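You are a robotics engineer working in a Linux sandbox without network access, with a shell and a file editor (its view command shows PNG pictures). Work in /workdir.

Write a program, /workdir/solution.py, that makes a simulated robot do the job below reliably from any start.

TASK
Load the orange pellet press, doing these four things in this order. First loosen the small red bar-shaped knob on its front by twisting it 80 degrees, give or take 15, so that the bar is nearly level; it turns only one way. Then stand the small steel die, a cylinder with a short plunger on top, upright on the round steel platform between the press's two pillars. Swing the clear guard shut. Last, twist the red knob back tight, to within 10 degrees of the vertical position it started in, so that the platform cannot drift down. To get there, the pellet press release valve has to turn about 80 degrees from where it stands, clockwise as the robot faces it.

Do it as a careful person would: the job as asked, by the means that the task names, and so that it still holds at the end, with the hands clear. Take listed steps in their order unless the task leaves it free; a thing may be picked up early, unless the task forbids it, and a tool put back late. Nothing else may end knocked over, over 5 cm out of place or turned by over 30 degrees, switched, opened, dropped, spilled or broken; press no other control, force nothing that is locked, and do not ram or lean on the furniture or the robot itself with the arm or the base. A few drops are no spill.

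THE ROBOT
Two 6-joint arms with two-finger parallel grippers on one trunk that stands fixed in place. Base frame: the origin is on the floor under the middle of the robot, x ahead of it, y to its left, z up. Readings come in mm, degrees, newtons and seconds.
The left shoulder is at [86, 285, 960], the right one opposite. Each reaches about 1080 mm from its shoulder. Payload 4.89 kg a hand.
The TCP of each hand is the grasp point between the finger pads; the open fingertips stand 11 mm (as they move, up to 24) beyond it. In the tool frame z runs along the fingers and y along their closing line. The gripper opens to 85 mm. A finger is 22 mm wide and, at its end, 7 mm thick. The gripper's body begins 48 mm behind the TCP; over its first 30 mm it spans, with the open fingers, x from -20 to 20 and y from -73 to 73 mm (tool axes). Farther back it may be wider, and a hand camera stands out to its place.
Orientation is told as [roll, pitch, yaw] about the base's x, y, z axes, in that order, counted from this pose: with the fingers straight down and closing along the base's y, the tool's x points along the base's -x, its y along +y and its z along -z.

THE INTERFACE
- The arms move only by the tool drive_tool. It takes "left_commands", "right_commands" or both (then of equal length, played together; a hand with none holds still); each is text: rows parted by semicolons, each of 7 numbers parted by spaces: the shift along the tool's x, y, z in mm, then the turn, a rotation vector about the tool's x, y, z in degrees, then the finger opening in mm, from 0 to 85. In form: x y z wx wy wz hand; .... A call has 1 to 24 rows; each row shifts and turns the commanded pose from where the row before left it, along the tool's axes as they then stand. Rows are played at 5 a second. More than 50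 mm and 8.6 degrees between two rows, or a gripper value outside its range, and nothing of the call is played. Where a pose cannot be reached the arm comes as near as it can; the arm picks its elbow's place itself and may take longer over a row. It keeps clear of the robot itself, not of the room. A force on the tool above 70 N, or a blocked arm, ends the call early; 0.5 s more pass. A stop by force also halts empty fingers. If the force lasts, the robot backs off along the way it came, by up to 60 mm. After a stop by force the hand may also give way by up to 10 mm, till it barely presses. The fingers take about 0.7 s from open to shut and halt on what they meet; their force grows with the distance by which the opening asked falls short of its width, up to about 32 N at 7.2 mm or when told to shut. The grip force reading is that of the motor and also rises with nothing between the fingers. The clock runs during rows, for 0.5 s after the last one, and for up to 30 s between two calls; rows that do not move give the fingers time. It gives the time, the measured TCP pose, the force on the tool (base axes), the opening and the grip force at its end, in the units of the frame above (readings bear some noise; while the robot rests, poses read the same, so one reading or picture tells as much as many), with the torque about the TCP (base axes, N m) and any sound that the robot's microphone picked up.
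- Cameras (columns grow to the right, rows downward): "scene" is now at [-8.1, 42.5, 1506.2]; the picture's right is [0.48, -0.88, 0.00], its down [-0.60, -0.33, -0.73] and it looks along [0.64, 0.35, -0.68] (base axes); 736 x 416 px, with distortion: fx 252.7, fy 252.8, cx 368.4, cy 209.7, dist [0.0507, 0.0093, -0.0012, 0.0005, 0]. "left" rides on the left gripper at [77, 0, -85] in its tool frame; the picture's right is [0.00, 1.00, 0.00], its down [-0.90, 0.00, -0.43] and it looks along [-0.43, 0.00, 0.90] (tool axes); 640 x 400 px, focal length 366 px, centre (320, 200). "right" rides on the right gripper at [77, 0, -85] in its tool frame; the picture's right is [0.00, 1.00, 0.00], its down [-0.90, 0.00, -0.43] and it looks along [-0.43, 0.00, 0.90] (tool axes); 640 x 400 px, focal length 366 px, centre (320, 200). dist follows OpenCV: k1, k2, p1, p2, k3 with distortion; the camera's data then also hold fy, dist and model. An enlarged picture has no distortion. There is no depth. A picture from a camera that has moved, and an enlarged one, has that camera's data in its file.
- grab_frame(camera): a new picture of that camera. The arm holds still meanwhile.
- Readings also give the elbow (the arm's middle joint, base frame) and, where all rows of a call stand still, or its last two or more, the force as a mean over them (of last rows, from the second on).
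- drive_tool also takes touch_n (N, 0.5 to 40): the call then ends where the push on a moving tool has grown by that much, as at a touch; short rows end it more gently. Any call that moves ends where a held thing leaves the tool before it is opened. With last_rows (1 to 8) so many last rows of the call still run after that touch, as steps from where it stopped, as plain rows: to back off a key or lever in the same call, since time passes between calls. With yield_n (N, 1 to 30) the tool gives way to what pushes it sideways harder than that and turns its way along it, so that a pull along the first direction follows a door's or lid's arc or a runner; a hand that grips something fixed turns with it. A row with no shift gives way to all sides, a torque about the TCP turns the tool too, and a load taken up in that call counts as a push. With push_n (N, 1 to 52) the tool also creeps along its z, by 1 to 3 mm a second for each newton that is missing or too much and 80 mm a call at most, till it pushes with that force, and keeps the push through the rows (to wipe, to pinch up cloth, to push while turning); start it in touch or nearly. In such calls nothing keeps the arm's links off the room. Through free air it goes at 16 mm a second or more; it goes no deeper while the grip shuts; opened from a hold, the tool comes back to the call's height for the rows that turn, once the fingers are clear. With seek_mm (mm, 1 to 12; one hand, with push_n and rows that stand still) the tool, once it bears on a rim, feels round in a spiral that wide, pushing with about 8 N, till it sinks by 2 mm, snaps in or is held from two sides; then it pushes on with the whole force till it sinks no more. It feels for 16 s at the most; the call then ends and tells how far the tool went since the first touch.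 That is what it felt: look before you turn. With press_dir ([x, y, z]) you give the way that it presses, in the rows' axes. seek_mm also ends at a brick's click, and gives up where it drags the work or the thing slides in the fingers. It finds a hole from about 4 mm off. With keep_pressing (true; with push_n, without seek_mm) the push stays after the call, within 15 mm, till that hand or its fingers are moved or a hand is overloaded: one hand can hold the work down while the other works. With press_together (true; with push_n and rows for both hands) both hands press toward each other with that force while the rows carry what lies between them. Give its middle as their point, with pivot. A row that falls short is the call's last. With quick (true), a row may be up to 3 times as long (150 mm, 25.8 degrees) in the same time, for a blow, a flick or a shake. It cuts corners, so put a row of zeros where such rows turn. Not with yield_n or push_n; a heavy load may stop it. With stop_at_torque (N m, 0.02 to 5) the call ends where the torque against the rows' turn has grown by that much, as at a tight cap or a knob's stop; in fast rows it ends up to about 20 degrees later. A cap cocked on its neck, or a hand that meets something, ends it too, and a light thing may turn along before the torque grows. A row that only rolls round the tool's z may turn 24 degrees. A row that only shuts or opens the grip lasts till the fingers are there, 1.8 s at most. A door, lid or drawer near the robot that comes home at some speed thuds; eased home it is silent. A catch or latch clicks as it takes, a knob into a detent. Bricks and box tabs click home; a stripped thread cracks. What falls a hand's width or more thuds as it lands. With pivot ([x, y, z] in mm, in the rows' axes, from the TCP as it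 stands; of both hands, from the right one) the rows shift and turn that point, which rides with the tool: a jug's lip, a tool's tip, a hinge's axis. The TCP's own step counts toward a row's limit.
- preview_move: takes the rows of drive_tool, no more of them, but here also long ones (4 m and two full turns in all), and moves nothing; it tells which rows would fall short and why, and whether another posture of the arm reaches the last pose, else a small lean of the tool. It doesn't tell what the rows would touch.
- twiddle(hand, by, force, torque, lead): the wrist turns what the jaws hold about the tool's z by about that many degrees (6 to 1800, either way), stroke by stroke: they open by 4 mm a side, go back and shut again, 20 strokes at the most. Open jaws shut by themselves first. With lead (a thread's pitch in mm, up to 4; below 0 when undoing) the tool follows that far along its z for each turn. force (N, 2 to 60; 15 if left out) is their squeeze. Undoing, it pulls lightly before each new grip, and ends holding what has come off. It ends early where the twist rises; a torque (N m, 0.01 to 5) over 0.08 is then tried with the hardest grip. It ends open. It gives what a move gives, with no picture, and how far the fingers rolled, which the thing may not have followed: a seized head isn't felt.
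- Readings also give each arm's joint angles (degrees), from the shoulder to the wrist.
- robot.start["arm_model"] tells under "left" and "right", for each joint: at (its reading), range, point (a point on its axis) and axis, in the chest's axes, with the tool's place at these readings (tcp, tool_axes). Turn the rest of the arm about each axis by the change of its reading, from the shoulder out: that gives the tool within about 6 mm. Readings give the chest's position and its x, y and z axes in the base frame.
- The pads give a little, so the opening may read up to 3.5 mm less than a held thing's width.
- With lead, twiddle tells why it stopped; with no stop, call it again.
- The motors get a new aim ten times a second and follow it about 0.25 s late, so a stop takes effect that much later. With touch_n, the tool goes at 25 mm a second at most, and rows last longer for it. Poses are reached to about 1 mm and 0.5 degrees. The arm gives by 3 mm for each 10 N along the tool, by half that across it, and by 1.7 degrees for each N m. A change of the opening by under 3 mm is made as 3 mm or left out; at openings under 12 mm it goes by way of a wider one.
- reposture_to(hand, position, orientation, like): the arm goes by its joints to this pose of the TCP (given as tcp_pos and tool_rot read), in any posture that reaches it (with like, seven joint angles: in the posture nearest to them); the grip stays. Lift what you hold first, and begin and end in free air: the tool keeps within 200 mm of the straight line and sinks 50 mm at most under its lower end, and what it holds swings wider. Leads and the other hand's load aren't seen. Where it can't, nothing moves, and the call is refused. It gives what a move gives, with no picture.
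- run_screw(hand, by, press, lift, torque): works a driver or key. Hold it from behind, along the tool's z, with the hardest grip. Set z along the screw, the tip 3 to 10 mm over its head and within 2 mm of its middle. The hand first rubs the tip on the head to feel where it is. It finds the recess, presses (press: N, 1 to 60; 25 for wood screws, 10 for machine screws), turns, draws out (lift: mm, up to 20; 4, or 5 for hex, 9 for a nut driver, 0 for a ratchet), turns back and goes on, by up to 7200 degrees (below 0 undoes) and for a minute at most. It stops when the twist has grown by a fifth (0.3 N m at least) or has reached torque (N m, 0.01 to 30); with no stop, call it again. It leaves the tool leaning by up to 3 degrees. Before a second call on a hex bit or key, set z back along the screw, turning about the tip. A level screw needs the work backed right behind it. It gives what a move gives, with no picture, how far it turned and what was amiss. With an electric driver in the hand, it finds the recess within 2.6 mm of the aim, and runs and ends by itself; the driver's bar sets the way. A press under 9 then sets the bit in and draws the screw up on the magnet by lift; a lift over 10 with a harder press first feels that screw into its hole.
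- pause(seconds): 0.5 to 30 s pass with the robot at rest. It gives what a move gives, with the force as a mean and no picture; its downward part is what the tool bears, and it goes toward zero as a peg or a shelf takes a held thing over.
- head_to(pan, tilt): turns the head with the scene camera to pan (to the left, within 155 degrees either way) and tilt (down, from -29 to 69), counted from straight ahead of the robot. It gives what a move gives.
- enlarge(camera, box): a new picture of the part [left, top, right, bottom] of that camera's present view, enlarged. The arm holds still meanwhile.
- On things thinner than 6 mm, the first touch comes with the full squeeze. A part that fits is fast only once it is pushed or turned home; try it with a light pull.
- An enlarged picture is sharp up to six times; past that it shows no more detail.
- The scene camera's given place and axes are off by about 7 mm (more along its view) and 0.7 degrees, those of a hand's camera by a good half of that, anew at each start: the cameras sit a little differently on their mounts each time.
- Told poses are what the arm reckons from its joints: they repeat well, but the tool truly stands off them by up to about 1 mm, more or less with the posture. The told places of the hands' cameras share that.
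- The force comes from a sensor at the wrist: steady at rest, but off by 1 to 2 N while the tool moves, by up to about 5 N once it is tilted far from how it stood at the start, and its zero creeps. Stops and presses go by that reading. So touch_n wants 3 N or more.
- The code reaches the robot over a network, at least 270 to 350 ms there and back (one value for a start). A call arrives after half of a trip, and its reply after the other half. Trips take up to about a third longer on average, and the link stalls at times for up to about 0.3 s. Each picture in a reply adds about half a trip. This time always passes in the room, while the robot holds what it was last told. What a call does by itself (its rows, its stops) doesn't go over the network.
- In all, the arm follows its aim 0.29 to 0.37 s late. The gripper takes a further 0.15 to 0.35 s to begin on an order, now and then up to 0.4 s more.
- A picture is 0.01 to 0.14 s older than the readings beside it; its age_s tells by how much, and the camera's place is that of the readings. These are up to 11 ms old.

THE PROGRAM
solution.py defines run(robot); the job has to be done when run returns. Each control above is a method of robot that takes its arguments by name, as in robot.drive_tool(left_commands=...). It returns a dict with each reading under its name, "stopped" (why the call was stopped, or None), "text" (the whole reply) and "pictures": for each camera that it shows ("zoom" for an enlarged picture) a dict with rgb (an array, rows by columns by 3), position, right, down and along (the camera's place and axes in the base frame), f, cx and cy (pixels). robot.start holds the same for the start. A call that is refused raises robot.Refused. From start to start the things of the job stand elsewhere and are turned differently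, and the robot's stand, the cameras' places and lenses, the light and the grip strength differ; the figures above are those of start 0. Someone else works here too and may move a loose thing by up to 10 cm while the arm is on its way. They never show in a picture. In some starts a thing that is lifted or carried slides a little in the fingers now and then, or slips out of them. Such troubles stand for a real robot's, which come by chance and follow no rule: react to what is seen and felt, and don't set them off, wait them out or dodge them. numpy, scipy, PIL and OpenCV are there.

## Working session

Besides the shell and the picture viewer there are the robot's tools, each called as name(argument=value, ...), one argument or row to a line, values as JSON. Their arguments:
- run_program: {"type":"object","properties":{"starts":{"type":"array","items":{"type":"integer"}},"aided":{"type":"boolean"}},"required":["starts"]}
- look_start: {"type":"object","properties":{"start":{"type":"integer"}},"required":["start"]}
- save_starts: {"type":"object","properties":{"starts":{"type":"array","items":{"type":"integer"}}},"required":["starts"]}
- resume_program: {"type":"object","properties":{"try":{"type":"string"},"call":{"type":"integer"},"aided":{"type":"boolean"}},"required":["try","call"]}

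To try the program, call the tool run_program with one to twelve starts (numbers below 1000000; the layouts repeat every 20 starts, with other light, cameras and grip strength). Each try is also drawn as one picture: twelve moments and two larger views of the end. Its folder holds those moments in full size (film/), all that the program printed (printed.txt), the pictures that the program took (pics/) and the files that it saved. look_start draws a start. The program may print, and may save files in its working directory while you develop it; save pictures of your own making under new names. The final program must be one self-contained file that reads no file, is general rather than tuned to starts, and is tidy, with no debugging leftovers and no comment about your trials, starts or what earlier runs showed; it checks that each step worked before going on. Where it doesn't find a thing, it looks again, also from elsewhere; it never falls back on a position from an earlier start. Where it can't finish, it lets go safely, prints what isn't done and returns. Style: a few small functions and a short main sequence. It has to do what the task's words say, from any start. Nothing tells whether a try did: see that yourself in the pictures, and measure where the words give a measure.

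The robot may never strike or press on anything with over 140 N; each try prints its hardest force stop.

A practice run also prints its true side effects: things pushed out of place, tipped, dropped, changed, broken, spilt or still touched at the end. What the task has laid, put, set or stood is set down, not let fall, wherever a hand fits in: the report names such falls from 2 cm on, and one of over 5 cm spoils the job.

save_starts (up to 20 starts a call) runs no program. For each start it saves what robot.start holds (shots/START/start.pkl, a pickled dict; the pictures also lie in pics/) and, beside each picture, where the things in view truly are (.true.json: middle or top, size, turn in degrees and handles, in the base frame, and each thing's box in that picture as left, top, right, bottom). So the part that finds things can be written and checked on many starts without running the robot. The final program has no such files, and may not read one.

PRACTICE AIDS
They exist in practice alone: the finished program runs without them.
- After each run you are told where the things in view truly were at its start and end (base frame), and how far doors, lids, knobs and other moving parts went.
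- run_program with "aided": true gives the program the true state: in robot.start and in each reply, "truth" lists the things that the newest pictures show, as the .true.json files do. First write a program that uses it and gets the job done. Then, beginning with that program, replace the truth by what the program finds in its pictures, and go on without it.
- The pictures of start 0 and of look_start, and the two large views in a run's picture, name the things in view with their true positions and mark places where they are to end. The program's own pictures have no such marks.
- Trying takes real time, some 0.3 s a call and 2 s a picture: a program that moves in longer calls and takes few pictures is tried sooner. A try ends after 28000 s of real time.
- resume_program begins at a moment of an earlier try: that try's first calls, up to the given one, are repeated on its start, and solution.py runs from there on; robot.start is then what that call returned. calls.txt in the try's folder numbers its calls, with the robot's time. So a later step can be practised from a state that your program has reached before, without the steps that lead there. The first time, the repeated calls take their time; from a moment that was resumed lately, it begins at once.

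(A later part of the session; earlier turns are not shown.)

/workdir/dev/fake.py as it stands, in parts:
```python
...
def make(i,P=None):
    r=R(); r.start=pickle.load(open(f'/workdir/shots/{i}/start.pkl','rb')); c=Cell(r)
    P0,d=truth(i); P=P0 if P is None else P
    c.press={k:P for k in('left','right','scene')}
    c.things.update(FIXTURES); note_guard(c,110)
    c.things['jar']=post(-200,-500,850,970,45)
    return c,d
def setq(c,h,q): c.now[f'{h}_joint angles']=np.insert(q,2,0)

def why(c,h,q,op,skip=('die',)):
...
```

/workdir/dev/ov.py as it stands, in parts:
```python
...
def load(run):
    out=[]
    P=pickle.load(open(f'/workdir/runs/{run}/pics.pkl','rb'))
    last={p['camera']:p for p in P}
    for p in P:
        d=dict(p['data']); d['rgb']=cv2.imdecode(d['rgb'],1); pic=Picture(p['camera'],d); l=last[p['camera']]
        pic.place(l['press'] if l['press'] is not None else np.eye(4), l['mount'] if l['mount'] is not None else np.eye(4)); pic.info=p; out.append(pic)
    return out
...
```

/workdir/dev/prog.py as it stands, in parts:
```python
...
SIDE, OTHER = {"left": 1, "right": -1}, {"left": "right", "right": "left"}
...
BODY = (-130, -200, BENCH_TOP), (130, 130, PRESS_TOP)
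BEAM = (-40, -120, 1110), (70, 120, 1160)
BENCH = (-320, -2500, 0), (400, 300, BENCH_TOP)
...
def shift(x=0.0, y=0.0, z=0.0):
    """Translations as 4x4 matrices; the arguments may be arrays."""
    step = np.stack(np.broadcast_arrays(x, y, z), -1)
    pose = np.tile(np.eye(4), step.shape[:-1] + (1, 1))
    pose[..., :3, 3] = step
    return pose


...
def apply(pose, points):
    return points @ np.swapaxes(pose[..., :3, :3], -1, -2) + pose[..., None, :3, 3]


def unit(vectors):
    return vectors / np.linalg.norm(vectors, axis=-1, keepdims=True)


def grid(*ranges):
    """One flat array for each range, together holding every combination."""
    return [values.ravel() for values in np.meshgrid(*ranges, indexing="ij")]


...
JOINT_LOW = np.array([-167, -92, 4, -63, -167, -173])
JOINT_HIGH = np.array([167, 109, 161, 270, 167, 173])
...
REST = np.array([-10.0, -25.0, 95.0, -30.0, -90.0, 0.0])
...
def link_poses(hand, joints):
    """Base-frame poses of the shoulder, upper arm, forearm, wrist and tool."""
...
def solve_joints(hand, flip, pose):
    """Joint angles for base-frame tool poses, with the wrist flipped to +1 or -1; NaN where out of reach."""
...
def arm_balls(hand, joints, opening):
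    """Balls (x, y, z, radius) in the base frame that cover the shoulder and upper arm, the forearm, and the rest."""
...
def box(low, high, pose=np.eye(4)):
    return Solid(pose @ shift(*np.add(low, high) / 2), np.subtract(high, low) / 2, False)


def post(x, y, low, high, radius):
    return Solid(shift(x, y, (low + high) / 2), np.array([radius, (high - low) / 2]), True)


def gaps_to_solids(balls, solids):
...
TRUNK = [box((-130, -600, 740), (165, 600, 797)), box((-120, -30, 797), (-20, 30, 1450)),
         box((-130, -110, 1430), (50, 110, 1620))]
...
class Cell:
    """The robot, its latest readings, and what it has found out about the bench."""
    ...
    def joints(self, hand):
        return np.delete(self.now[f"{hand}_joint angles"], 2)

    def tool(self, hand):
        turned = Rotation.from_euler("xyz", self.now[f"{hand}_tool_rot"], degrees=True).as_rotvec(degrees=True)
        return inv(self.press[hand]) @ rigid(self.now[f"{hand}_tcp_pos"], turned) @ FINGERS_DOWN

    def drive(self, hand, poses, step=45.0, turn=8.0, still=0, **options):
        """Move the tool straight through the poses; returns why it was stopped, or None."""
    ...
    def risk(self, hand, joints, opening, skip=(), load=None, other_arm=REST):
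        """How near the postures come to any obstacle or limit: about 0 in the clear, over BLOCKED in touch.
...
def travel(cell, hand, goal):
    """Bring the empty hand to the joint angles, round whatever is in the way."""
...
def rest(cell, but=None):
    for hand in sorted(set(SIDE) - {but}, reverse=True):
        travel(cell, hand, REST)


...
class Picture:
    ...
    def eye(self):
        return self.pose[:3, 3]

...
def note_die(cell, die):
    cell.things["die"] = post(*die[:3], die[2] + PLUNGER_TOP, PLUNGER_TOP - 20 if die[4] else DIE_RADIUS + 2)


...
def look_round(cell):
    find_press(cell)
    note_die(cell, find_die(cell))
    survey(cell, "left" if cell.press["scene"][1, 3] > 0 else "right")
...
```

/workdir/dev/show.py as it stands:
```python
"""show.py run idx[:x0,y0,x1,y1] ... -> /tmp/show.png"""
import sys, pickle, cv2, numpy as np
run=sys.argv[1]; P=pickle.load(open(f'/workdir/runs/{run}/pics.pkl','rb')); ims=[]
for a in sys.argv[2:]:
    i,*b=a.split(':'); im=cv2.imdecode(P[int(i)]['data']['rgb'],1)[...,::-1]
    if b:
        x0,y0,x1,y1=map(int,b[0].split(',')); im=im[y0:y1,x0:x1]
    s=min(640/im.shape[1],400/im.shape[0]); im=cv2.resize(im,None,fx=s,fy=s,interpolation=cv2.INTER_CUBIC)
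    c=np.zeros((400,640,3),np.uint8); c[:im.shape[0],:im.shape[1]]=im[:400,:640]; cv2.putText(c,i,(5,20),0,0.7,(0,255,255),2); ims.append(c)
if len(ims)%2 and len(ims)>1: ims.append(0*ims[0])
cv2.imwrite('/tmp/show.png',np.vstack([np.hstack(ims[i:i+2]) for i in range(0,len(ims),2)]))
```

View /workdir/runs/025_start312/film.png

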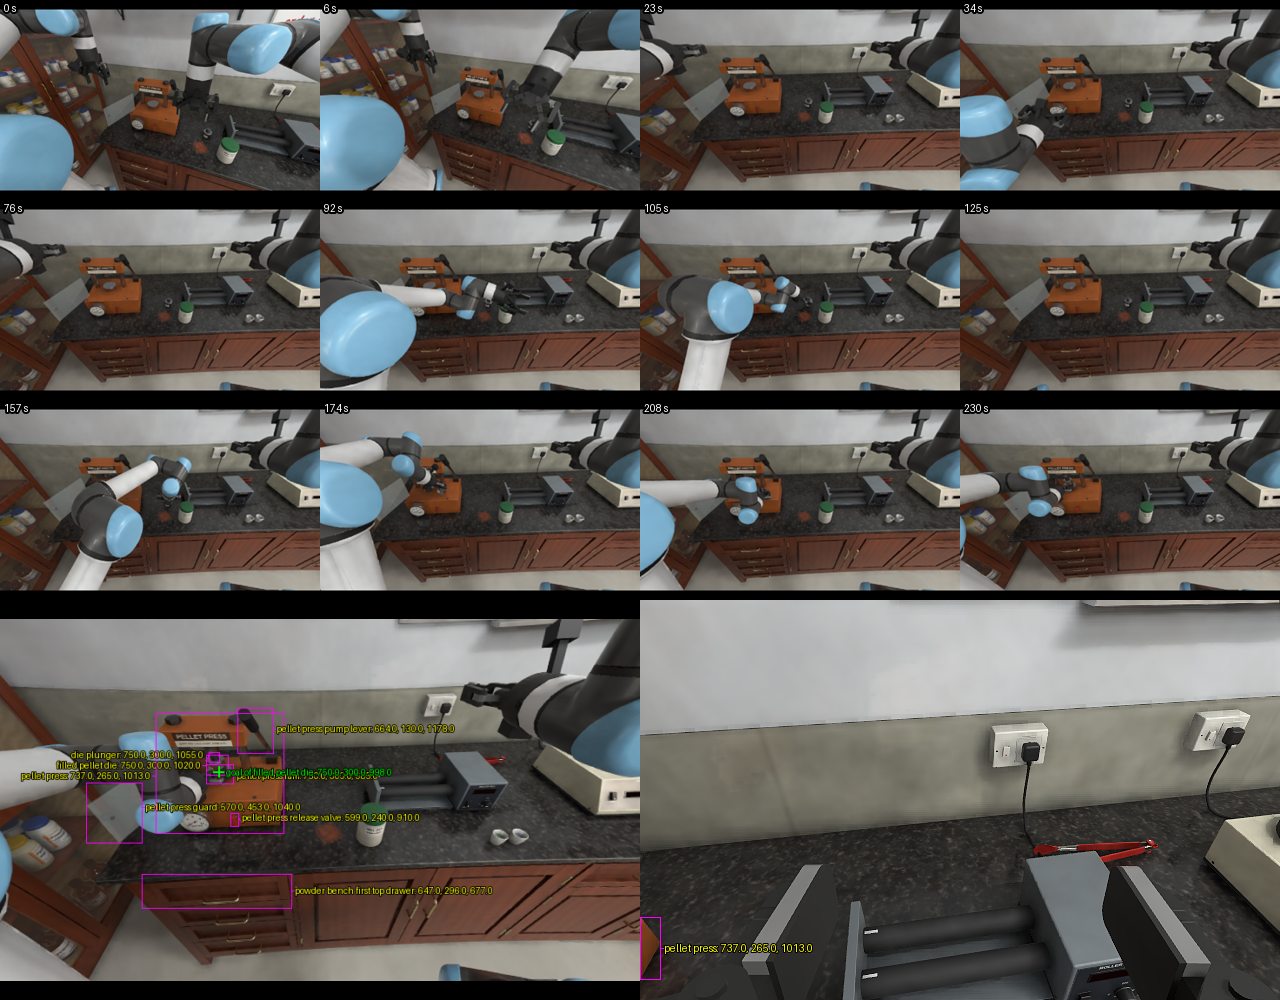

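```bash
cd /workdir/runs; grep -l "leant\|hardest press" 01[578]*/log.txt 02*/log.txt; grep -B7 -A3 -m1 "hardest" 025_start303/log.txt | cut -c1-260; cd ../dev; cat > t10.py <<'E'
from fake import *
P=pickle.load(open('/workdir/runs/025_start312/pics.pkl','rb'))
c,d=make(12); c.now.update(P[8]['now']); q=c.joints('left'); print(q, why(c,'left',q,80), c.press['left'][:3,3], P[8]['press'][:3,3])
up,fo,lo=arm_balls('left',q,80); print(np.column_stack([apply(inv(c.press['left']),fo[:,:3]),fo[:,3],gaps_to_solids(fo,[(c.press['left']@s[0],*s[1:]) for s in c.things.values()])]))
print(apply(inv(c.press['left']),lo[:5,:3]))
E
python t10.py
```

```text
018_start225/log.txt
025_start303/log.txt
025_start312/log.txt
65.7 pic#7 left {'valve': 0.0, 'die': (array([ -60. , -435.8,  850. ]), 0), 'guard': 110.0}
  > search_die (array([ -61.4, -436.3,  850. ,    0. ,    0. ]), 0.75) cpu 0.3
67.8 l x2  [ -92.3 -400.8  928.7] F [-2.3 -2.4  0.3] T [0.22, -0.25, 0.33] w 80.4 0.1  
71.0 l x11 {'touch_n': 6} [ -65.9 -431.8  892. ] F [-2.2 -2.3  0.2] T [0.24, -0.22, 0.32] w 80.4 0.0  
71.0 pic#8 left {'valve': 0.0, 'die': (array([ -60. , -435.8,  850. ]), 0), 'guard': 110.0}
  > search_die (array([ -61.9, -435.2,  850. ,   -0. ,    0. ]), 0.64) cpu 0.2
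73.8 l x3  [ -65.2 -431.3  892.5] F [-3.  -0.   0.3] T [0.32, -0.24, 0.39] w 56.0 34.3  
79.6 l x24  [-228.9 -303.8 1217.6] F [-0.8 -0.4 -8.6] T [0.07, -0.11, -0.01] w 56.0 34.6  ['the left forearm leant on something, up to 61 N', 'hardest press of base, trunk or arm so far: 59 N']
85.4 l x24  [-190.4 -281.8  924.5] F [ 1.  -2.1 -9.2] T [0.18, 0.17, 0.07] w 56.0 34.8  ['hardest press of base, trunk or arm so far: 59 N']
87.8 l x7  [ -82.  -271.   908.2] F [ 1.1 -3.2 -9.1] T [0.23, 0.23, 0.23] w 56.0 34.4  ['hardest press of base, trunk or arm so far: 59 N']
87.8 pic#9 left {'valve': 0.0, 'die': (array([ -71.6, -252.8,  879. ]), 90), 'guard': 110.0}
[ 22.6  40.4  90.7 163.8  63.8 144.7] body/fo3:14 bench/lo15:32 valve/fo3:45 [750. 300.   0.] [753.  300.4   0. ]
[[-435.7   14.1 1283.7   68.   219. ]
 [-462.6  -50.5 1283.7   68.   211.6]
 [-394.    -3.2 1244.2   55.   188.5]
 [-155.3  -80.9 1026.    47.    14.4]
 [-189.9 -164.  1026.    45.    37. ]
 [-382.7  -15.5 1231.1   42.   186.7]
 [-364.6  -23.  1214.    42.   171.5]
 [-346.6  -30.5 1196.9   42.   158.5]
 [-328.5  -38.1 1179.8   42.   148.2]
 [-310.4  -45.6 1162.7   42.   141.1]
 [-292.3  -53.1 1145.6   42.   136.7]
 [-274.2  -60.7 1128.5   42.   132.8]
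 [-256.1  -68.2 1111.4   42.   129. ]
 [-238.   -75.7 1094.3   42.   122.7]
 [-219.9  -83.2 1077.2   42.    98. ]
 [-201.9  -90.8 1060.1   42.    73.3]
 [-183.8  -98.3 1043.1   42.    48.7]
 [-165.7 -105.8 1026.    42.    24.4]]
[[-231.6 -216.  1014.1]
 [-183.4 -236.  1047.6]
 [-142.9 -242.4 1096.6]
 [-132.1 -265.5 1067.2]
 [-121.  -289.3 1036.9]]
```

```bash
cd /workdir/runs; grep -B9 -A3 -m1 "leant\|hardest" 018_start225/log.txt | cut -c1-260; ls 025_start312 025_start312/film; sed -n '/^4[0-9] /p' 025_start312/calls.txt | head -3; grep -n "l rep" 025_start303/log.txt | sed -n 1,40p | awk -F: '$1<62' | tail -4; python - <<'E'
import pickle,json
s=pickle.load(open('/workdir/shots/0/start.pkl','rb')); print(json.dumps(s['arm_model']['left'],default=str)[:1500])
E
```

```text
93.2 r rep [ 32.7  38.8  71.8  -4.8 -58.2  -8.7] err 0.4 
95.0 r rep [ 22.2  42.3  63.4  17.6 -29.7  23.8] err 0.4 
96.8 r rep [11.8 45.6 55.  40.  -6.  56.2] err 0.4 
98.7 r rep [ 1.3 49.  46.5 62.7 27.2 88.8] err 0.2 
100.6 r rep [  2.8  55.2  43.5  99.2  46.7 119.1] err 0.5 
102.5 r rep [  4.3  61.   41.  136.4  66.1 149.6] err 0.2 
102.5 pic#11 right 
  > locate_die [  99.9 -272.3  847.6] cpu 0.2 score last 0.69 top 0.69
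104.5 r x2  [  68.1 -301.6  935.4] F [ 0.3 -0.4  1. ] T [-0.06, 0.05, 0.06] w 80.5 0.1  
107.8 r x12 {'touch_n': 6} [  96.1 -278.   897.7] F [ 0.1 -0.   0.3] T [-0.06, 0.0, 0.02] w 80.5 0.0  ['the right forearm leant on something, up to 16 N']
107.8 pic#12 right 
  > locate_die [  99.7 -272.8  847.9] cpu 0.1 score last 0.84 top 0.85
110.5 r x3  [  95.3 -276.7  897.4] F [0.2 2.2 4.2] T [0.06, 0.08, 0.09] w 55.1 27.8  ['the right forearm leant on something, up to 20 N']
025_start312:
calls.txt
film
film.png
log.txt
pics
pics.pkl
printed.txt
solution.py

025_start312/film:
00_0s.png
01_6s.png
02_23s.png
03_34s.png
04_76s.png
05_92s.png
06_105s.png
07_125s.png
08_157s.png
09_174s.png
10_208s.png
11_230s.png
40 90.2 s reposture_to
41 92.2 s reposture_to
42 94.2 s reposture_to
48:60.3 l rep [  5.    9.6  94.1  78.  -16.8  84.9] err 1.0 
49:62.0 l rep [  7.9  22.2  88.9 106.2   9.4 110.6] err 0.5 
50:63.9 l rep [ 14.2  33.9  83.4 137.   39.6 135.4] err 0.4 
51:65.7 l rep [ 20.6  45.5  78.  168.   69.8 160.7] err 0.1 
{"at": [-11.07, -17.28, 0.0, 93.08, 75.77, 89.99, -10.99], "range": [[-170.0, 170.0], [-95.0, 112.0], [0.0, 0.0], [2.0, 164.0], [-66.0, 273.0], [-170.0, 170.0], [-175.0, 175.0]], "point": [[60.0, 420.0, 0.0], [86.5, 284.6, 0.0], [86.5, 284.6, 0.0], [-62.5, 388.9, 405.8], [310.4, 461.8, 502.0], [334.8, 337.2, 502.0], [432.9, 356.4, 402.0]], "axis": [[0.0, 0.0, -1.0], [-0.192, 0.9814, 0.0], [0.0, 0.0, 0.0], [-0.192, 0.9814, 0.0], [0.192, -0.9814, 0.0], [0.9814, 0.192, -0.0004], [0.0003, 0.0003, 1.0]], "slides": [false, false, false, false, false, false, false], "tcp": [432.8, 356.3, 259.9], "tool_axes": [[-1.0, -0.0014, 0.0003], [-0.0014, 1.0, -0.0003], [-0.0003, -0.0003, -1.0]]}
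```

```bash
cd /workdir/dev; grep -A5 -m1 "leant" ../runs/018_start225/log.txt | cut -c1-200; cat > t10.py <<'E'
from fake import *
for run,lay,k,h in (('018_start225',5,12,'right'),('025_start303',3,8,'left'),('025_start312',12,8,'left')):
    P=pickle.load(open(f'/workdir/runs/{run}/pics.pkl','rb'))
    c,d=make(lay); c.now.update(P[k]['now']); q=c.joints(h); print(run,q, why(c,h,q,80))
    up,fo,lo=arm_balls(h,q,80); 
    for n,s in c.things.items():
        g=gaps_to_solids(fo,[(c.press[h]@s[0],*s[1:])])
        if g.min()<60: print('  ',n,g.argmin(),g.min().round(1),apply(inv(c.press[h]),fo[:,:3])[g.argmin()], 'all',g.round())
    L=[inv(c.press[h])@T for T in link_poses(h,q)]; print('  elbow',L[2][:3,3],'wrist',L[3][:3,3], 'fore end',apply(inv(c.press[h]),fo[-1:,:3]))
E
python t10.py; python show.py 018_start225 11 12
```

```text
107.8 r x12 {'touch_n': 6} [  96.1 -278.   897.7] F [ 0.1 -0.   0.3] T [-0.06, 0.0, 0.02] w 80.5 0.0  ['the right forearm leant on something, up to 16 N']
107.8 pic#12 right 
  > locate_die [  99.7 -272.8  847.9] cpu 0.1 score last 0.84 top 0.85
110.5 r x3  [  95.3 -276.7  897.4] F [0.2 2.2 4.2] T [0.06, 0.08, 0.09] w 55.1 27.8  ['the right forearm leant on something, up to 20 N']
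116.3 r x24  [-191.4 -239.3 1008.3] F [ 1.  -0.6 -8.7] T [-0.05, 0.15, 0.13] w 55.1 27.6  ['the right forearm leant on something, up to 16 N']
121.0 r x18  [ -91.1    6.4 1042.9] F [ 0.5 -0.8 -8.4] T [-0.04, 0.13, 0.09] w 55.1 27.9  
018_start225 [  6.6  79.2  13.6 128.5  67.8 152.2] jar/fo14:12 mill/fo3:16 bench/lo16:32
   mill 3 15.6 [ -84.1 -546.9 1020.5] all [335. 344. 289.  16.  59. 283. 258. 233. 208. 183. 158. 134. 110.  87.  65.  46.  31.  24.]
   jar 14 12.3 [-164.6 -529.  1024.3] all [181. 180. 137.  48.  40. 131. 107.  84.  62.  42.  27.  17.  15.  14.  12.  15.  27.  44.]
  elbow [-475.3 -572.  1039.6] wrist [-101.8 -393.9 1020.5] fore end [[ -87.2 -520.1 1020.5]]
025_start303 [ 22.7  57.5  64.1 166.8  71.4 162.3] body/fo3:18 valve/fo3:25 bench/lo15:27
   body 3 17.9 [-193.6 -128.7  982.9] all [370. 393. 326.  18.  55. 323. 298. 274. 249. 225. 201. 176. 152. 128. 104.  80.  56.  33.]
   valve 3 24.8 [-193.6 -128.7  982.9] all [360. 381. 316.  25. 105. 312. 287. 263. 238. 214. 190. 166. 143. 120.  99.  80.  63.  51.]
  elbow [-509.3  -18.3 1188.4] wrist [-253.  -270.8  982.9] fore end [[-204.  -153.6  982.9]]
025_start312 [ 22.6  40.4  90.7 163.8  63.8 144.7] body/fo3:14 bench/lo15:32 valve/fo3:45
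   body 3 14.4 [-155.3  -80.9 1026. ] all [370. 389. 326.  14.  37. 321. 296. 272. 247. 222. 197. 172. 147. 123.  98.  73.  49.  24.]
   valve 3 45.0 [-155.3  -80.9 1026. ] all [376. 391. 331.  45.  79. 326. 302. 277. 253. 228. 204. 181. 157. 134. 111.  89.  69.  53.]
  elbow [-435.7   14.1 1283.7] wrist [-214.5 -223.1 1026. ] fore end [[-165.7 -105.8 1026. ]]
```

View /workdir/runs/025_start312/film/06_105s.png

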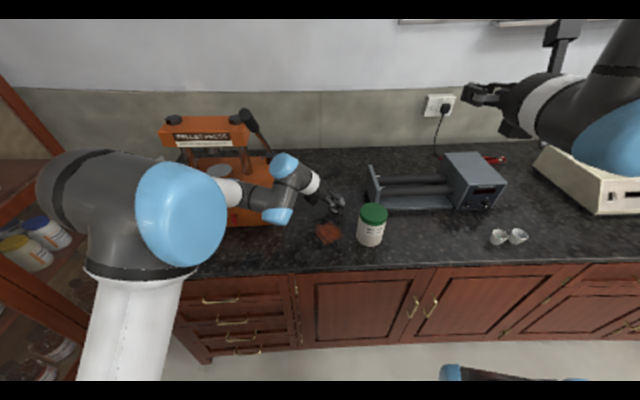

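```bash
cd /workdir/dev; export OMP_NUM_THREADS=1; cat > mkprobe.py <<'E'
from fake import *
rng=np.random.default_rng(0); out=[]
c,d=make(12); note_die(c,np.r_[d,0,0])
for h in SIDE: setq(c,h,REST)
P=c.press['left']; known=[(P@s[0],*s[1:]) for n,s in c.things.items() if n in('bench','body')]
groups={'cap':[3],'inner':[4],'tube1':[8,9,10],'tube2':[13,14,15],'w1':[18],'w2':[19],'w3':[20,21],'elbow':[0,1]}
q=rng.uniform(JOINT_LOW,JOINT_HIGH,(400000,6)); q[:,0]=rng.uniform(-20,70,len(q)); q[:,1]=rng.uniform(0,100,len(q)); q=q[(np.abs(np.abs(q[:,4])-90)<55)&(q[:,2]>25)]
found={g:[] for g in groups}
for b in np.array_split(q,60):
    up,fo,lo=arm_balls('left',b,85); B=np.concatenate([fo,lo],1); g=gaps_to_solids(B,known); m=g.min(1); k=g.argmin(1)
    ok=(m>30)&(m<45)&(k<22)
    if not ok.any(): continue
    b,B,g,k,m=b[ok],B[ok],g[ok],k[ok],m[ok]; r=c.risk('left',b,85)
    for i in np.where(r<0.5)[0]:
        name=[n for n,v in groups.items() if k[i] in v]
        if not name: continue
        n=unit(np.array([gaps_to_solids(B[i,k[i]][None]+np.r_[e,0],known)[0]-m[i] for e in np.eye(3)]))
        T=link_poses('left',b[i]); qs=solve_joints('left',np.sign(b[i,4]),shift(*(-n[:,None]*np.linspace(0,m[i]+12,6)))@T[-1])
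        if not np.isfinite(qs).all() or (qs<JOINT_LOW+5).any() or (qs>JOINT_HIGH-5).any() or np.abs(qs-b[i]).max()>15: continue
        up2,fo2,lo2=arm_balls('left',qs[-1],85); B2=np.concatenate([fo2,lo2]); allg=gaps_to_solids(B2,[(P@s[0],*s[1:]) for s in c.things.values()]+TRUNK)
        far=norm(B2[:,:3]-B2[k[i],:3],axis=1)>(60 if k[i]<5 or k[i]>17 else 110)
        if allg[k[i]]>-3 or allg[far].min()<12 or gaps_to_solids(up2[5:],known+TRUNK).min()<15: continue
        link=T[2] if k[i]<18 else T[3] if k[i]<20 else T[4]
        found[name[0]].append((b[i],-n,link[:3,:3].T@-n))
for gname,f in found.items():
    pick=[]
    for e in f:
        if all(np.dot(e[2],p[2])<0.8 for p in pick) and len(pick)<(6 if gname=='cap' else 3): pick.append(e)
    print(gname,len(f),[e[2].round(1).tolist() for e in pick]); out+=[(gname,e[0].round(2).tolist(),e[1].round(3).tolist()) for e in pick]
open('hooks_probe.py','w').write(f'''

_PROBES={out}
def _run(robot):
    cell=Cell(robot); look_round(cell); rest(cell); P=shift(750,300); cell.press["left"]=P
    known=[(P@s[0],*s[1:]) for n,s in cell.things.items() if n in("bench","body")]
    for name,q,n in _PROBES:
        try:
            travel(cell,"left",np.array(q)); T0=cell.tool("left"); hit=None
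            for s in np.arange(10,60,2.0):
                cell.drive("left",[shift(*np.array(n)*s)@T0],step=4)
                line=[l for l in cell.now["text"].split("\\n") if "leant" in l]
                if line or cell.now["stopped"]: hit=line or cell.now["stopped"]; break
            up,fo,lo=arm_balls("left",cell.joints("left"),85); g=gaps_to_solids(np.concatenate([fo,lo]),known); T=link_poses("left",cell.joints("left"))
            link=T[2] if g.argmin()<18 else T[3] if g.argmin()<20 else T[4]
            print(name,g.argmin(),"gap",g.min().round(1),"dir",(link[:3,:3].T@n).round(2).tolist(),str(hit)[10:60].replace("leant on something",""))
            cell.drive("left",[T0],step=10)
        except Trouble as t: print(name,t)
''')
E
python mkprobe.py; cat prog.py hooks.py hooks_probe.py > ../solution.py
```

```text
cap 284 [[-0.4, 0.9, 0.2], [0.9, 0.0, 0.5], [-0.1, 0.4, 0.9], [0.4, 0.9, 0.2], [-0.8, 0.4, 0.5]]
inner 0 []
tube1 0 []
tube2 0 []
w1 13 [[-0.7, -0.1, 0.7], [-1.0, -0.1, 0.1]]
w2 0 []
w3 177 [[0.2, -1.0, -0.2], [-0.1, 0.9, -0.5], [-0.5, -0.3, -0.8]]
elbow 10 [[-0.7, 0.7, 0.1]]
```

run_program(
  starts=[312],
  aided=true,
)

```text
start 312: the program ran to its end; ended at 427 s after 310 calls; force stops 0; side effects: none; picture: runs/026_start312/film.png
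truly, at the start (base frame, mm): pellet press release valve middle [599.0, 240.0, 910.0], turned to 0.0 degrees (shut 0.0, open 90.0); filled pellet die middle [680.0, -106.0, 872.0], turned -118.0 degrees; pellet press ram top [750.0, 300.0, 998.0], turned -90.0 degrees; pellet press guard middle [570.0, 453.0, 1040.0], turned to 110.0 degrees (shut 0.0, open 110.0); pellet press pump lever middle [664.0, 130.0, 1178.0], turned to -0.0 degrees (shut 0.0, open 32.0); pellet press gauge needle middle [592.0, 364.0, 909.0], turned to -0.0 degrees (shut 0.0, open 245.0); milling jar middle [550.0, -200.0, 910.0], turned -90.0 degrees; pellet press ram middle [750.0, 300.0, 985.0], slid to -0.0 (shut 0.0, open 16.0)
truly, at the end (base frame, mm): pellet press release valve middle [599.0, 240.0, 910.0], turned to 0.0 degrees (shut 0.0, open 90.0); filled pellet die middle [680.0, -106.0, 872.0], turned -118.0 degrees; pellet press ram top [750.0, 300.0, 998.0], turned -90.0 degrees; pellet press guard middle [570.0, 453.0, 1040.0], turned to 110.0 degrees (shut 0.0, open 110.0)
truly, parts that move: pellet press release valve turns from 0 (shut) to 90 (open) degrees: 0 at the start, 0 to 0 on the way, 0 at the end; pellet press guard turns from 0 (shut) to 110 (open) degrees: 110 at the start, 110 to 110 on the way, 110 at the end; pellet press pump lever turns from 0 (shut) to 32 (open) degrees: -0 at the start, -0 to -0 on the way, -0 at the end; pellet press gauge needle turns from 0 (shut) to 245 (open) degrees: -0 at the start, -0 to -0 on the way, -0 at the end; pellet press ram slides from 0 (shut) to 16 (open) mm: -0 at the start, -0 to -0 on the way, -0 at the end; die plunger slides from 0 (shut) to 4 (open) mm: 0 at the start, 0 to 0 on the way, 0 at the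 end; powder bench second cupboard left door turns from 0 (shut) to 105 (open) degrees: 0 at the start, 0 to 0 on the way, 0 at the end; roller mill idler roller turns from 0 (shut) to 360 (open) degrees: -0 at the start, -0 to -0 on the way, -0 at the end
cap 3 gap -14.7 dir [-0.49, 0.84, 0.23] 
cap 3 gap 8.9 dir [0.87, 0.01, 0.49]  forearm , up to 9 N']
cap 3 gap -4.0 dir [-0.14, 0.41, 0.9]  forearm , up to 34 N']
cap 3 gap -11.2 dir [0.36, 0.89, 0.29]  forearm , up to 20 N']
cap 3 gap 30.3 dir [-0.74, 0.36, 0.56]  forearm , up to 24 N']
w1 18 gap -9.9 dir [-0.72, -0.08, 0.69]  forearm , up to 13 N']
w1 18 gap -16.6 dir [-0.99, -0.13, 0.07]  forearm , up to 38 N']
w3 21 gap -12.4 dir [0.25, -0.95, -0.18]  wrist , up to 10 N']
w3 20 gap -12.3 dir [-0.12, 0.87, -0.48]  wrist , up to 40 N']
w3 20 gap -1.2 dir [-0.47, -0.34, -0.82]  wrist , up to 22 N']
elbow 0 gap -16.6 dir [-0.82, 0.56, 0.11]
```

```bash
cd /workdir/dev; cat > t11.py <<'E'
from fake import *
import re
PR=eval(re.search(r'_PROBES=(.*)',open('hooks_probe.py').read())[1]); c,d=make(12); P=c.press['left']
known=[(P@s[0],*s[1:]) for n,s in c.things.items() if n in('bench','body')]
for (name,q,n),gap in zip(PR,(-14.7,8.9,-4,-11.2,30.3,-9.9,-16.6,-12.4,-12.3,-1.2)):
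    q=np.array(q); T=link_poses('left',q)[-1]; qs=solve_joints('left',np.sign(q[4]),shift(*(np.array(n)[:,None]*np.arange(0,60,.5)))@T)
    up,fo,lo=arm_balls('left',qs,85); B=np.concatenate([fo,lo],1); g=gaps_to_solids(B,known).min(1); i=np.abs(g-gap).argmin()
    L=link_poses('left',qs[i]); F=inv(P)@L[2]@shift(z=392)
    # nearest obstacle points in the frame of the forearm's end
    pts=np.concatenate([np.column_stack(grid([-130],np.arange(-200,131,4),np.arange(850,971,4))),np.column_stack(grid(np.arange(-130,131,4),[-200],np.arange(850,971,4))),np.column_stack(grid(np.arange(-130,131,4),np.arange(-200,131,4),[970])),np.column_stack(grid(np.arange(-320,300,4),np.arange(-600,300,4),[850]))])
    loc=apply(inv(F),pts); k=norm(loc,axis=1).argmin(); ax=np.hypot(loc[:,0],loc[:,1]); m=(loc[:,2]<0)&(loc[:,2]>-392); j=np.where(m,ax,1e9).argmin()
    print(name,gap,'s',i/2,qs[i].round(),why(c,'left',qs[i],85),'| end',F[:3,3].round(),'near',loc[k].round(),'tube',loc[j].round())
E
python t11.py; grep -n "leant" ../runs/026_start312/log.txt | cut -c1-170 | head -24
```

```text
cap -14.7 s 58.0 [ 57.  92.  64. 115.  62.  57.] bench/fo3:-15 trunk/up9:78 selffore/:137 | end [-369. -372.  590.] near [-132.   41. -226.] tube [ -65.   89. -256.]
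cap 8.9 s 27.0 [ 62.  71.  49. 143. -87.   4.] bench/fo3:9 jar/fo3:31 trunk/up8:61 | end [-339. -534.  906.] near [45. 17. 34.] tube [66. 40. -3.]
cap -4 s 43.0 [ 43.  47. 113.  40. 122. -25.] bench/fo3:-4 selffore/:22 trunk/lo10:34 | end [-362. -183.  882.] near [-18.  28.  41.] tube [ 94. 157.  -0.]
cap -11.2 s 48.0 [  34.   50.   78.  257.   70. -135.] body/fo3:-11 jar/lo0:57 bench/lo0:74 | end [-166. -235.  988.] near [ 8. 49. 19.] tube [23. 85. -0.]
cap 30.3 s 15.5 [ 21.  40. 103. 192. -56. -21.] valve/fo3:7 gauge/fo3:28 body/fo3:30 | end [-214.  -66.  969.] near [-63.  32.  46.] tube [200. 120.  -0.]
w1 -9.9 s 43.0 [-11.  41. 134. -27.  59. 151.] bench/lo0:-10 selfup/:25 guard/fo14:58 | end [-382.  180.  891.] near [-57. -12.  47.] tube [-239.  -99.   -1.]
w1 -16.6 s 51.5 [-13.  41. 134. -56.  41.  91.] bench/lo0:-17 guard/fo14:57 selfup/:72 | end [-383.  189.  890.] near [-57. -15.  45.] tube [-235. -116.   -3.]
w3 -12.4 s 43.5 [  5.  37. 141. 155.  61. 105.] bench/lo3:-12 trunk/lo23:95 selfup/:110 | end [-424.   95.  909.] near [-101.   11.   63.] tube [-292.   29.   -2.]
w3 -12.3 s 50.5 [  22.   40.  131.  167. -121. -124.] bench/lo2:-12 selffore/:30 valve/lo27:95 | end [-378.   -7.  898.] near [-46.  21.  56.] tube [-233.   92.   -2.]
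w3 -1.2 s 46.0 [  17.   32.  124.  126. -110.    5.] bench/lo2:-1 body/lo10:30 valve/lo5:50 | end [-319.    9.  961.] near [ 46.  -1. 101.] tube [-175. -145.  200.]
94:125.0 l x1  [-469.8 -599.6 1167.8] F [6.3 5.8 2.1] T [0.69, -0.78, 0.41] w 85.3 0.1  ['the left forearm leant on something, up to 9 N']
95:126.5 l x3  [-469.3 -600.3 1193.2] F [6.4 6.5 1.9] T [0.8, -0.79, 0.43] w 85.3 0.0  ['the left forearm leant on something, up to 9 N']
120:158.3 l x1  [-535.4  -33.4  899.6] F [4.8 5.3 2.2] T [0.05, -0.29, 0.67] w 85.3 0.0  ['the left forearm leant on something, up to 34 N', 'hardest press of base, trunk
121:160.2 l x5  [-558.1  -34.2  930.6] F [5.1 5.2 2.1] T [0.08, -0.3, 0.7] w 85.3 0.0  ['the left forearm leant on something, up to 30 N', 'hardest press of base, trunk o
150:199.3 l x1  [-195.1 -481.1 1207.8] F [3.  3.9 1.7] T [0.58, -0.06, -0.6] w 85.3 0.0  ['the left forearm leant on something, up to 20 N', 'hardest press of base, trunk
151:201.2 l x5  [-215.2 -512.6 1230.9] F [3.6 3.8 1.5] T [0.53, -0.11, -0.63] w 85.3 0.0  ['the left forearm leant on something, up to 22 N', 'hardest press of base, trun
158:211.0 l x1  [-393.2 -286.9 1176.6] F [6.7 4.4 1.5] T [0.41, -0.59, 0.13] w 85.3 0.1  ['the left forearm leant on something, up to 24 N', 'hardest press of base, trunk
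159:212.3 l x2  [-403.9 -287.5 1176.2] F [6.9 4.5 1. ] T [0.41, -0.56, 0.13] w 85.3 0.1  ['the left forearm leant on something, up to 25 N', 'hardest press of base, trunk
185:246.5 l x1  [-349.5  -74.9 1122.5] F [4.1 4.2 1.7] T [0.65, -0.26, -0.55] w 85.3 0.1  ['the left forearm leant on something, up to 13 N', 'hardest press of base, trun
186:248.4 l x5  [-367.   -74.3 1160.2] F [4.2 4.4 0.4] T [0.59, -0.34, -0.59] w 85.3 0.0  ['the left forearm leant on something, up to 10 N', 'hardest press of base, trun
212:277.8 l x1  [-256.2 -105.6 1068.5] F [2.3 2.7 1.1] T [0.33, 0.05, -0.48] w 85.3 0.1  ['the left forearm leant on something, up to 38 N', 'hardest press of base, trunk
213:279.9 l x6  [-285.4 -106.4 1107.5] F [2.1 3.3 0.7] T [0.35, 0.03, -0.54] w 85.3 0.1  ['the left forearm leant on something, up to 39 N', 'hardest press of base, trunk
238:311.9 l x1  [-436.3 -156.2  675.4] F [ 1.2 -0.1 -0.6] T [-0.04, 0.2, -0.1] w 85.3 0.0  ['the left wrist leant on something, up to 10 N', 'hardest press of base, trunk
268:350.0 l x1  [-277.8  -57.1 1099.1] F [5.1 5.4 2.1] T [0.55, -0.46, 0.09] w 85.3 0.0 stopped in row 1 (left hand): the arm was blocked (hand on something outsid ['the 
292:379.4 l x1  [-141.9  -99.  1108.5] F [4.3 5.5 1.8] T [0.64, -0.28, -0.37] w 85.3 0.0  ['the left wrist leant on something, up to 22 N', 'hardest press of base, trunk 
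293:381.3 l x5  [-139.7  -98.4 1151.3] F [4.1 5.3 2.1] T [0.62, -0.21, -0.37] w 85.3 0.1  ['the left wrist leant on something, up to 21 N', 'hardest press of base, trunk 
```

```bash
cd /workdir/dev; export OMP_NUM_THREADS=1; python - <<'E'
s=open('mkprobe.py').read()
s=s.replace("groups={'cap':[3],'inner':[4],'tube1':[8,9,10],'tube2':[13,14,15],'w1':[18],'w2':[19],'w3':[20,21],'elbow':[0,1]}","groups={'cap':[3],'inner':[4],'tube0':[6,7,8,9],'tube1':[10,11,12],'tube2':[13,14,15,16]}")
s=s.replace("known=[(P@s[0],*s[1:]) for n,s in c.things.items() if n in('bench','body')]\ngroups","c.things['beam']=box(*BEAM); c.things['b1']=post(15,90,1160,1180,25); c.things['b2']=post(15,-90,1160,1180,25); known=[(P@s[0],*s[1:]) for n,s in c.things.items() if n in('bench','body','beam')]\ngroups")
s=s.replace("(400000,6)","(2500000,6)").replace("np.array_split(q,60)","np.array_split(q,300)").replace("ok=(m>30)&(m<45)&(k<22)","ok=(m>25)&(m<45)&(k<18)").replace("r<0.5","r<1.0").replace("m[i]+12","m[i]+2").replace("allg[k[i]]>-3","allg[k[i]]>3").replace("allg[far].min()<12","allg[far].min()<15")
s=s.replace("if all(np.dot(e[2],p[2])<0.8 for p in pick) and len(pick)<(6 if gname=='cap' else 3)","if all(np.dot(e[2],p[2])<0.9 for p in pick) and len(pick)<5 and (gname!='cap' or np.abs(e[2]).min()>0.42 or abs(e[2][0])>0.95 or abs(e[2][1])<0.1 and abs(e[2][0])>.5)")
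s=s.replace("""known=[(P@s[0],*s[1:]) for n,s in cell.things.items() if n in("bench","body")]""","""known=[(P@s[0],*s[1:]) for s in (box(*BENCH),box(*BODY),box(*BEAM))]""").replace("np.arange(10,60,2.0)","np.arange(2,60,2.0)")
open('mkprobe.py','w').write(s)
E
time python mkprobe.py; cat prog.py hooks.py hooks_probe.py > ../solution.py
```

```text
cap 2892 [[0.6, 0.0, 0.8], [-0.7, 0.5, 0.6], [0.9, 0.0, 0.4], [0.6, 0.6, 0.5], [-1.0, 0.3, 0.1]]
inner 0 []
tube0 1 [[-0.8, 0.6, 0.1]]
tube1 0 []
tube2 1 [[1.0, 0.0, -0.1]]
real	0m23.348s
user	0m22.284s
sys	0m0.324s
```

```bash
cd /workdir/dev && ls && cat build.sh && wc -l p*.py && cat p0_head.py p1_geometry.py
```

```text
build.sh
dbg.py
dry.py
e1.py
e2.py
e3.py
fake.py
fit1.pkl
fit1.py
fitdev.py
geo.py
hooks.py
hooks_lay.py
hooks_probe.py
lib.py
mkprobe.py
mont.py
ov.py
p0_head.py
p1_geometry.py
p2_arm.py
p3_vision.py
p4_steps.py
prog.py
show.py
t10.py
t11.py
t2.py
t3.py
t4.py
t5.py
t6.py
t7.py
t8.py
t9.py
t_die.py
t_lie.py
t_map.py
t_move.py
t_plan.py
t_route.py
t_survey.py
t_val.py
t_why.py
v1
v2
#!/bin/bash
cd /workdir/dev; cat p0_head.py p1_geometry.py p2_arm.py p3_vision.py p4_steps.py > prog.py
if [ "$1" = final ]; then cp prog.py ../solution.py; else cat prog.py hooks.py > ../solution.py; fi
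    35 p0_head.py
    39 p1_geometry.py
   328 p2_arm.py
   393 p3_vision.py
   320 p4_steps.py
  1115 prog.py
  2230 total
"""Load the pellet press: loosen the valve, stand the die on the platform, shut the guard, tighten the valve.

Lengths are in mm and angles in degrees. Poses are 4x4 matrices in the press frame: its origin is on
the floor under the platform, x leads into the press, y to its left and z up. The press is found in
the pictures; the sizes below describe it, the fixed furniture round it, the die and the robot.
"""
import itertools
from collections import namedtuple
from contextlib import suppress
from operator import itemgetter

import cv2
import numpy as np
from numpy.linalg import inv, norm
from scipy.spatial.transform import Rotation

X, Y, Z = 0, 1, 2
SIDE, OTHER = {"left": 1, "right": -1}, {"left": "right", "right": "left"}

BENCH_TOP, PRESS_TOP, PLATFORM_TOP = 850, 970, 998
BODY = (-130, -200, BENCH_TOP), (130, 130, PRESS_TOP)
BEAM = (-40, -120, 1110), (70, 120, 1160)
BENCH = (-320, -2500, 0), (400, 300, BENCH_TOP)
MILL = (-81, -1050, BENCH_TOP), (81, -539, 958)
VALVE_AT, VALVE_BAR = (-156, -60, 910), ((-8, -6, -22), (8, 6, 22))
HINGE_AT, GUARD_PANE = (-72, 113, 0), ((-3, -226, 975), (3, 0, 1105))
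VALVE_LOOSE, VALVE_TIGHT, GUARD_OPEN = 80, 0, 110
DIE_RADIUS, DIE_HEIGHT, PLUNGER_RADIUS, PLUNGER_TOP = 28, 45, 12.5, 69
FALLEN_TILTS = 90, 125                  # a fallen die rests on its side, or on its rim and its plunger


class Trouble(Exception):
    """A step did not go as planned."""


# ---------------------------------------------------------------- poses

def shift(x=0.0, y=0.0, z=0.0):
    """Translations as 4x4 matrices; the arguments may be arrays."""
    step = np.stack(np.broadcast_arrays(x, y, z), -1)
    pose = np.tile(np.eye(4), step.shape[:-1] + (1, 1))
    pose[..., :3, 3] = step
    return pose


def spin(axis, degrees):
    """Turns about the axis X, Y or Z as 4x4 matrices; the angle may be an array."""
    angle = np.radians(degrees)
    pose = np.tile(np.eye(4), np.shape(angle) + (1, 1))
    i, j = (axis + 1) % 3, (axis + 2) % 3
    pose[..., i, i] = pose[..., j, j] = np.cos(angle)
    pose[..., j, i], pose[..., i, j] = np.sin(angle), -np.sin(angle)
    return pose


def rigid(position, rotation_vector):
    pose = shift(*position)
    pose[:3, :3] = Rotation.from_rotvec(rotation_vector, degrees=True).as_matrix()
    return pose


def apply(pose, points):
    return points @ np.swapaxes(pose[..., :3, :3], -1, -2) + pose[..., None, :3, 3]


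def unit(vectors):
    return vectors / np.linalg.norm(vectors, axis=-1, keepdims=True)


def grid(*ranges):
    """One flat array for each range, together holding every combination."""
    return [values.ravel() for values in np.meshgrid(*ranges, indexing="ij")]
```

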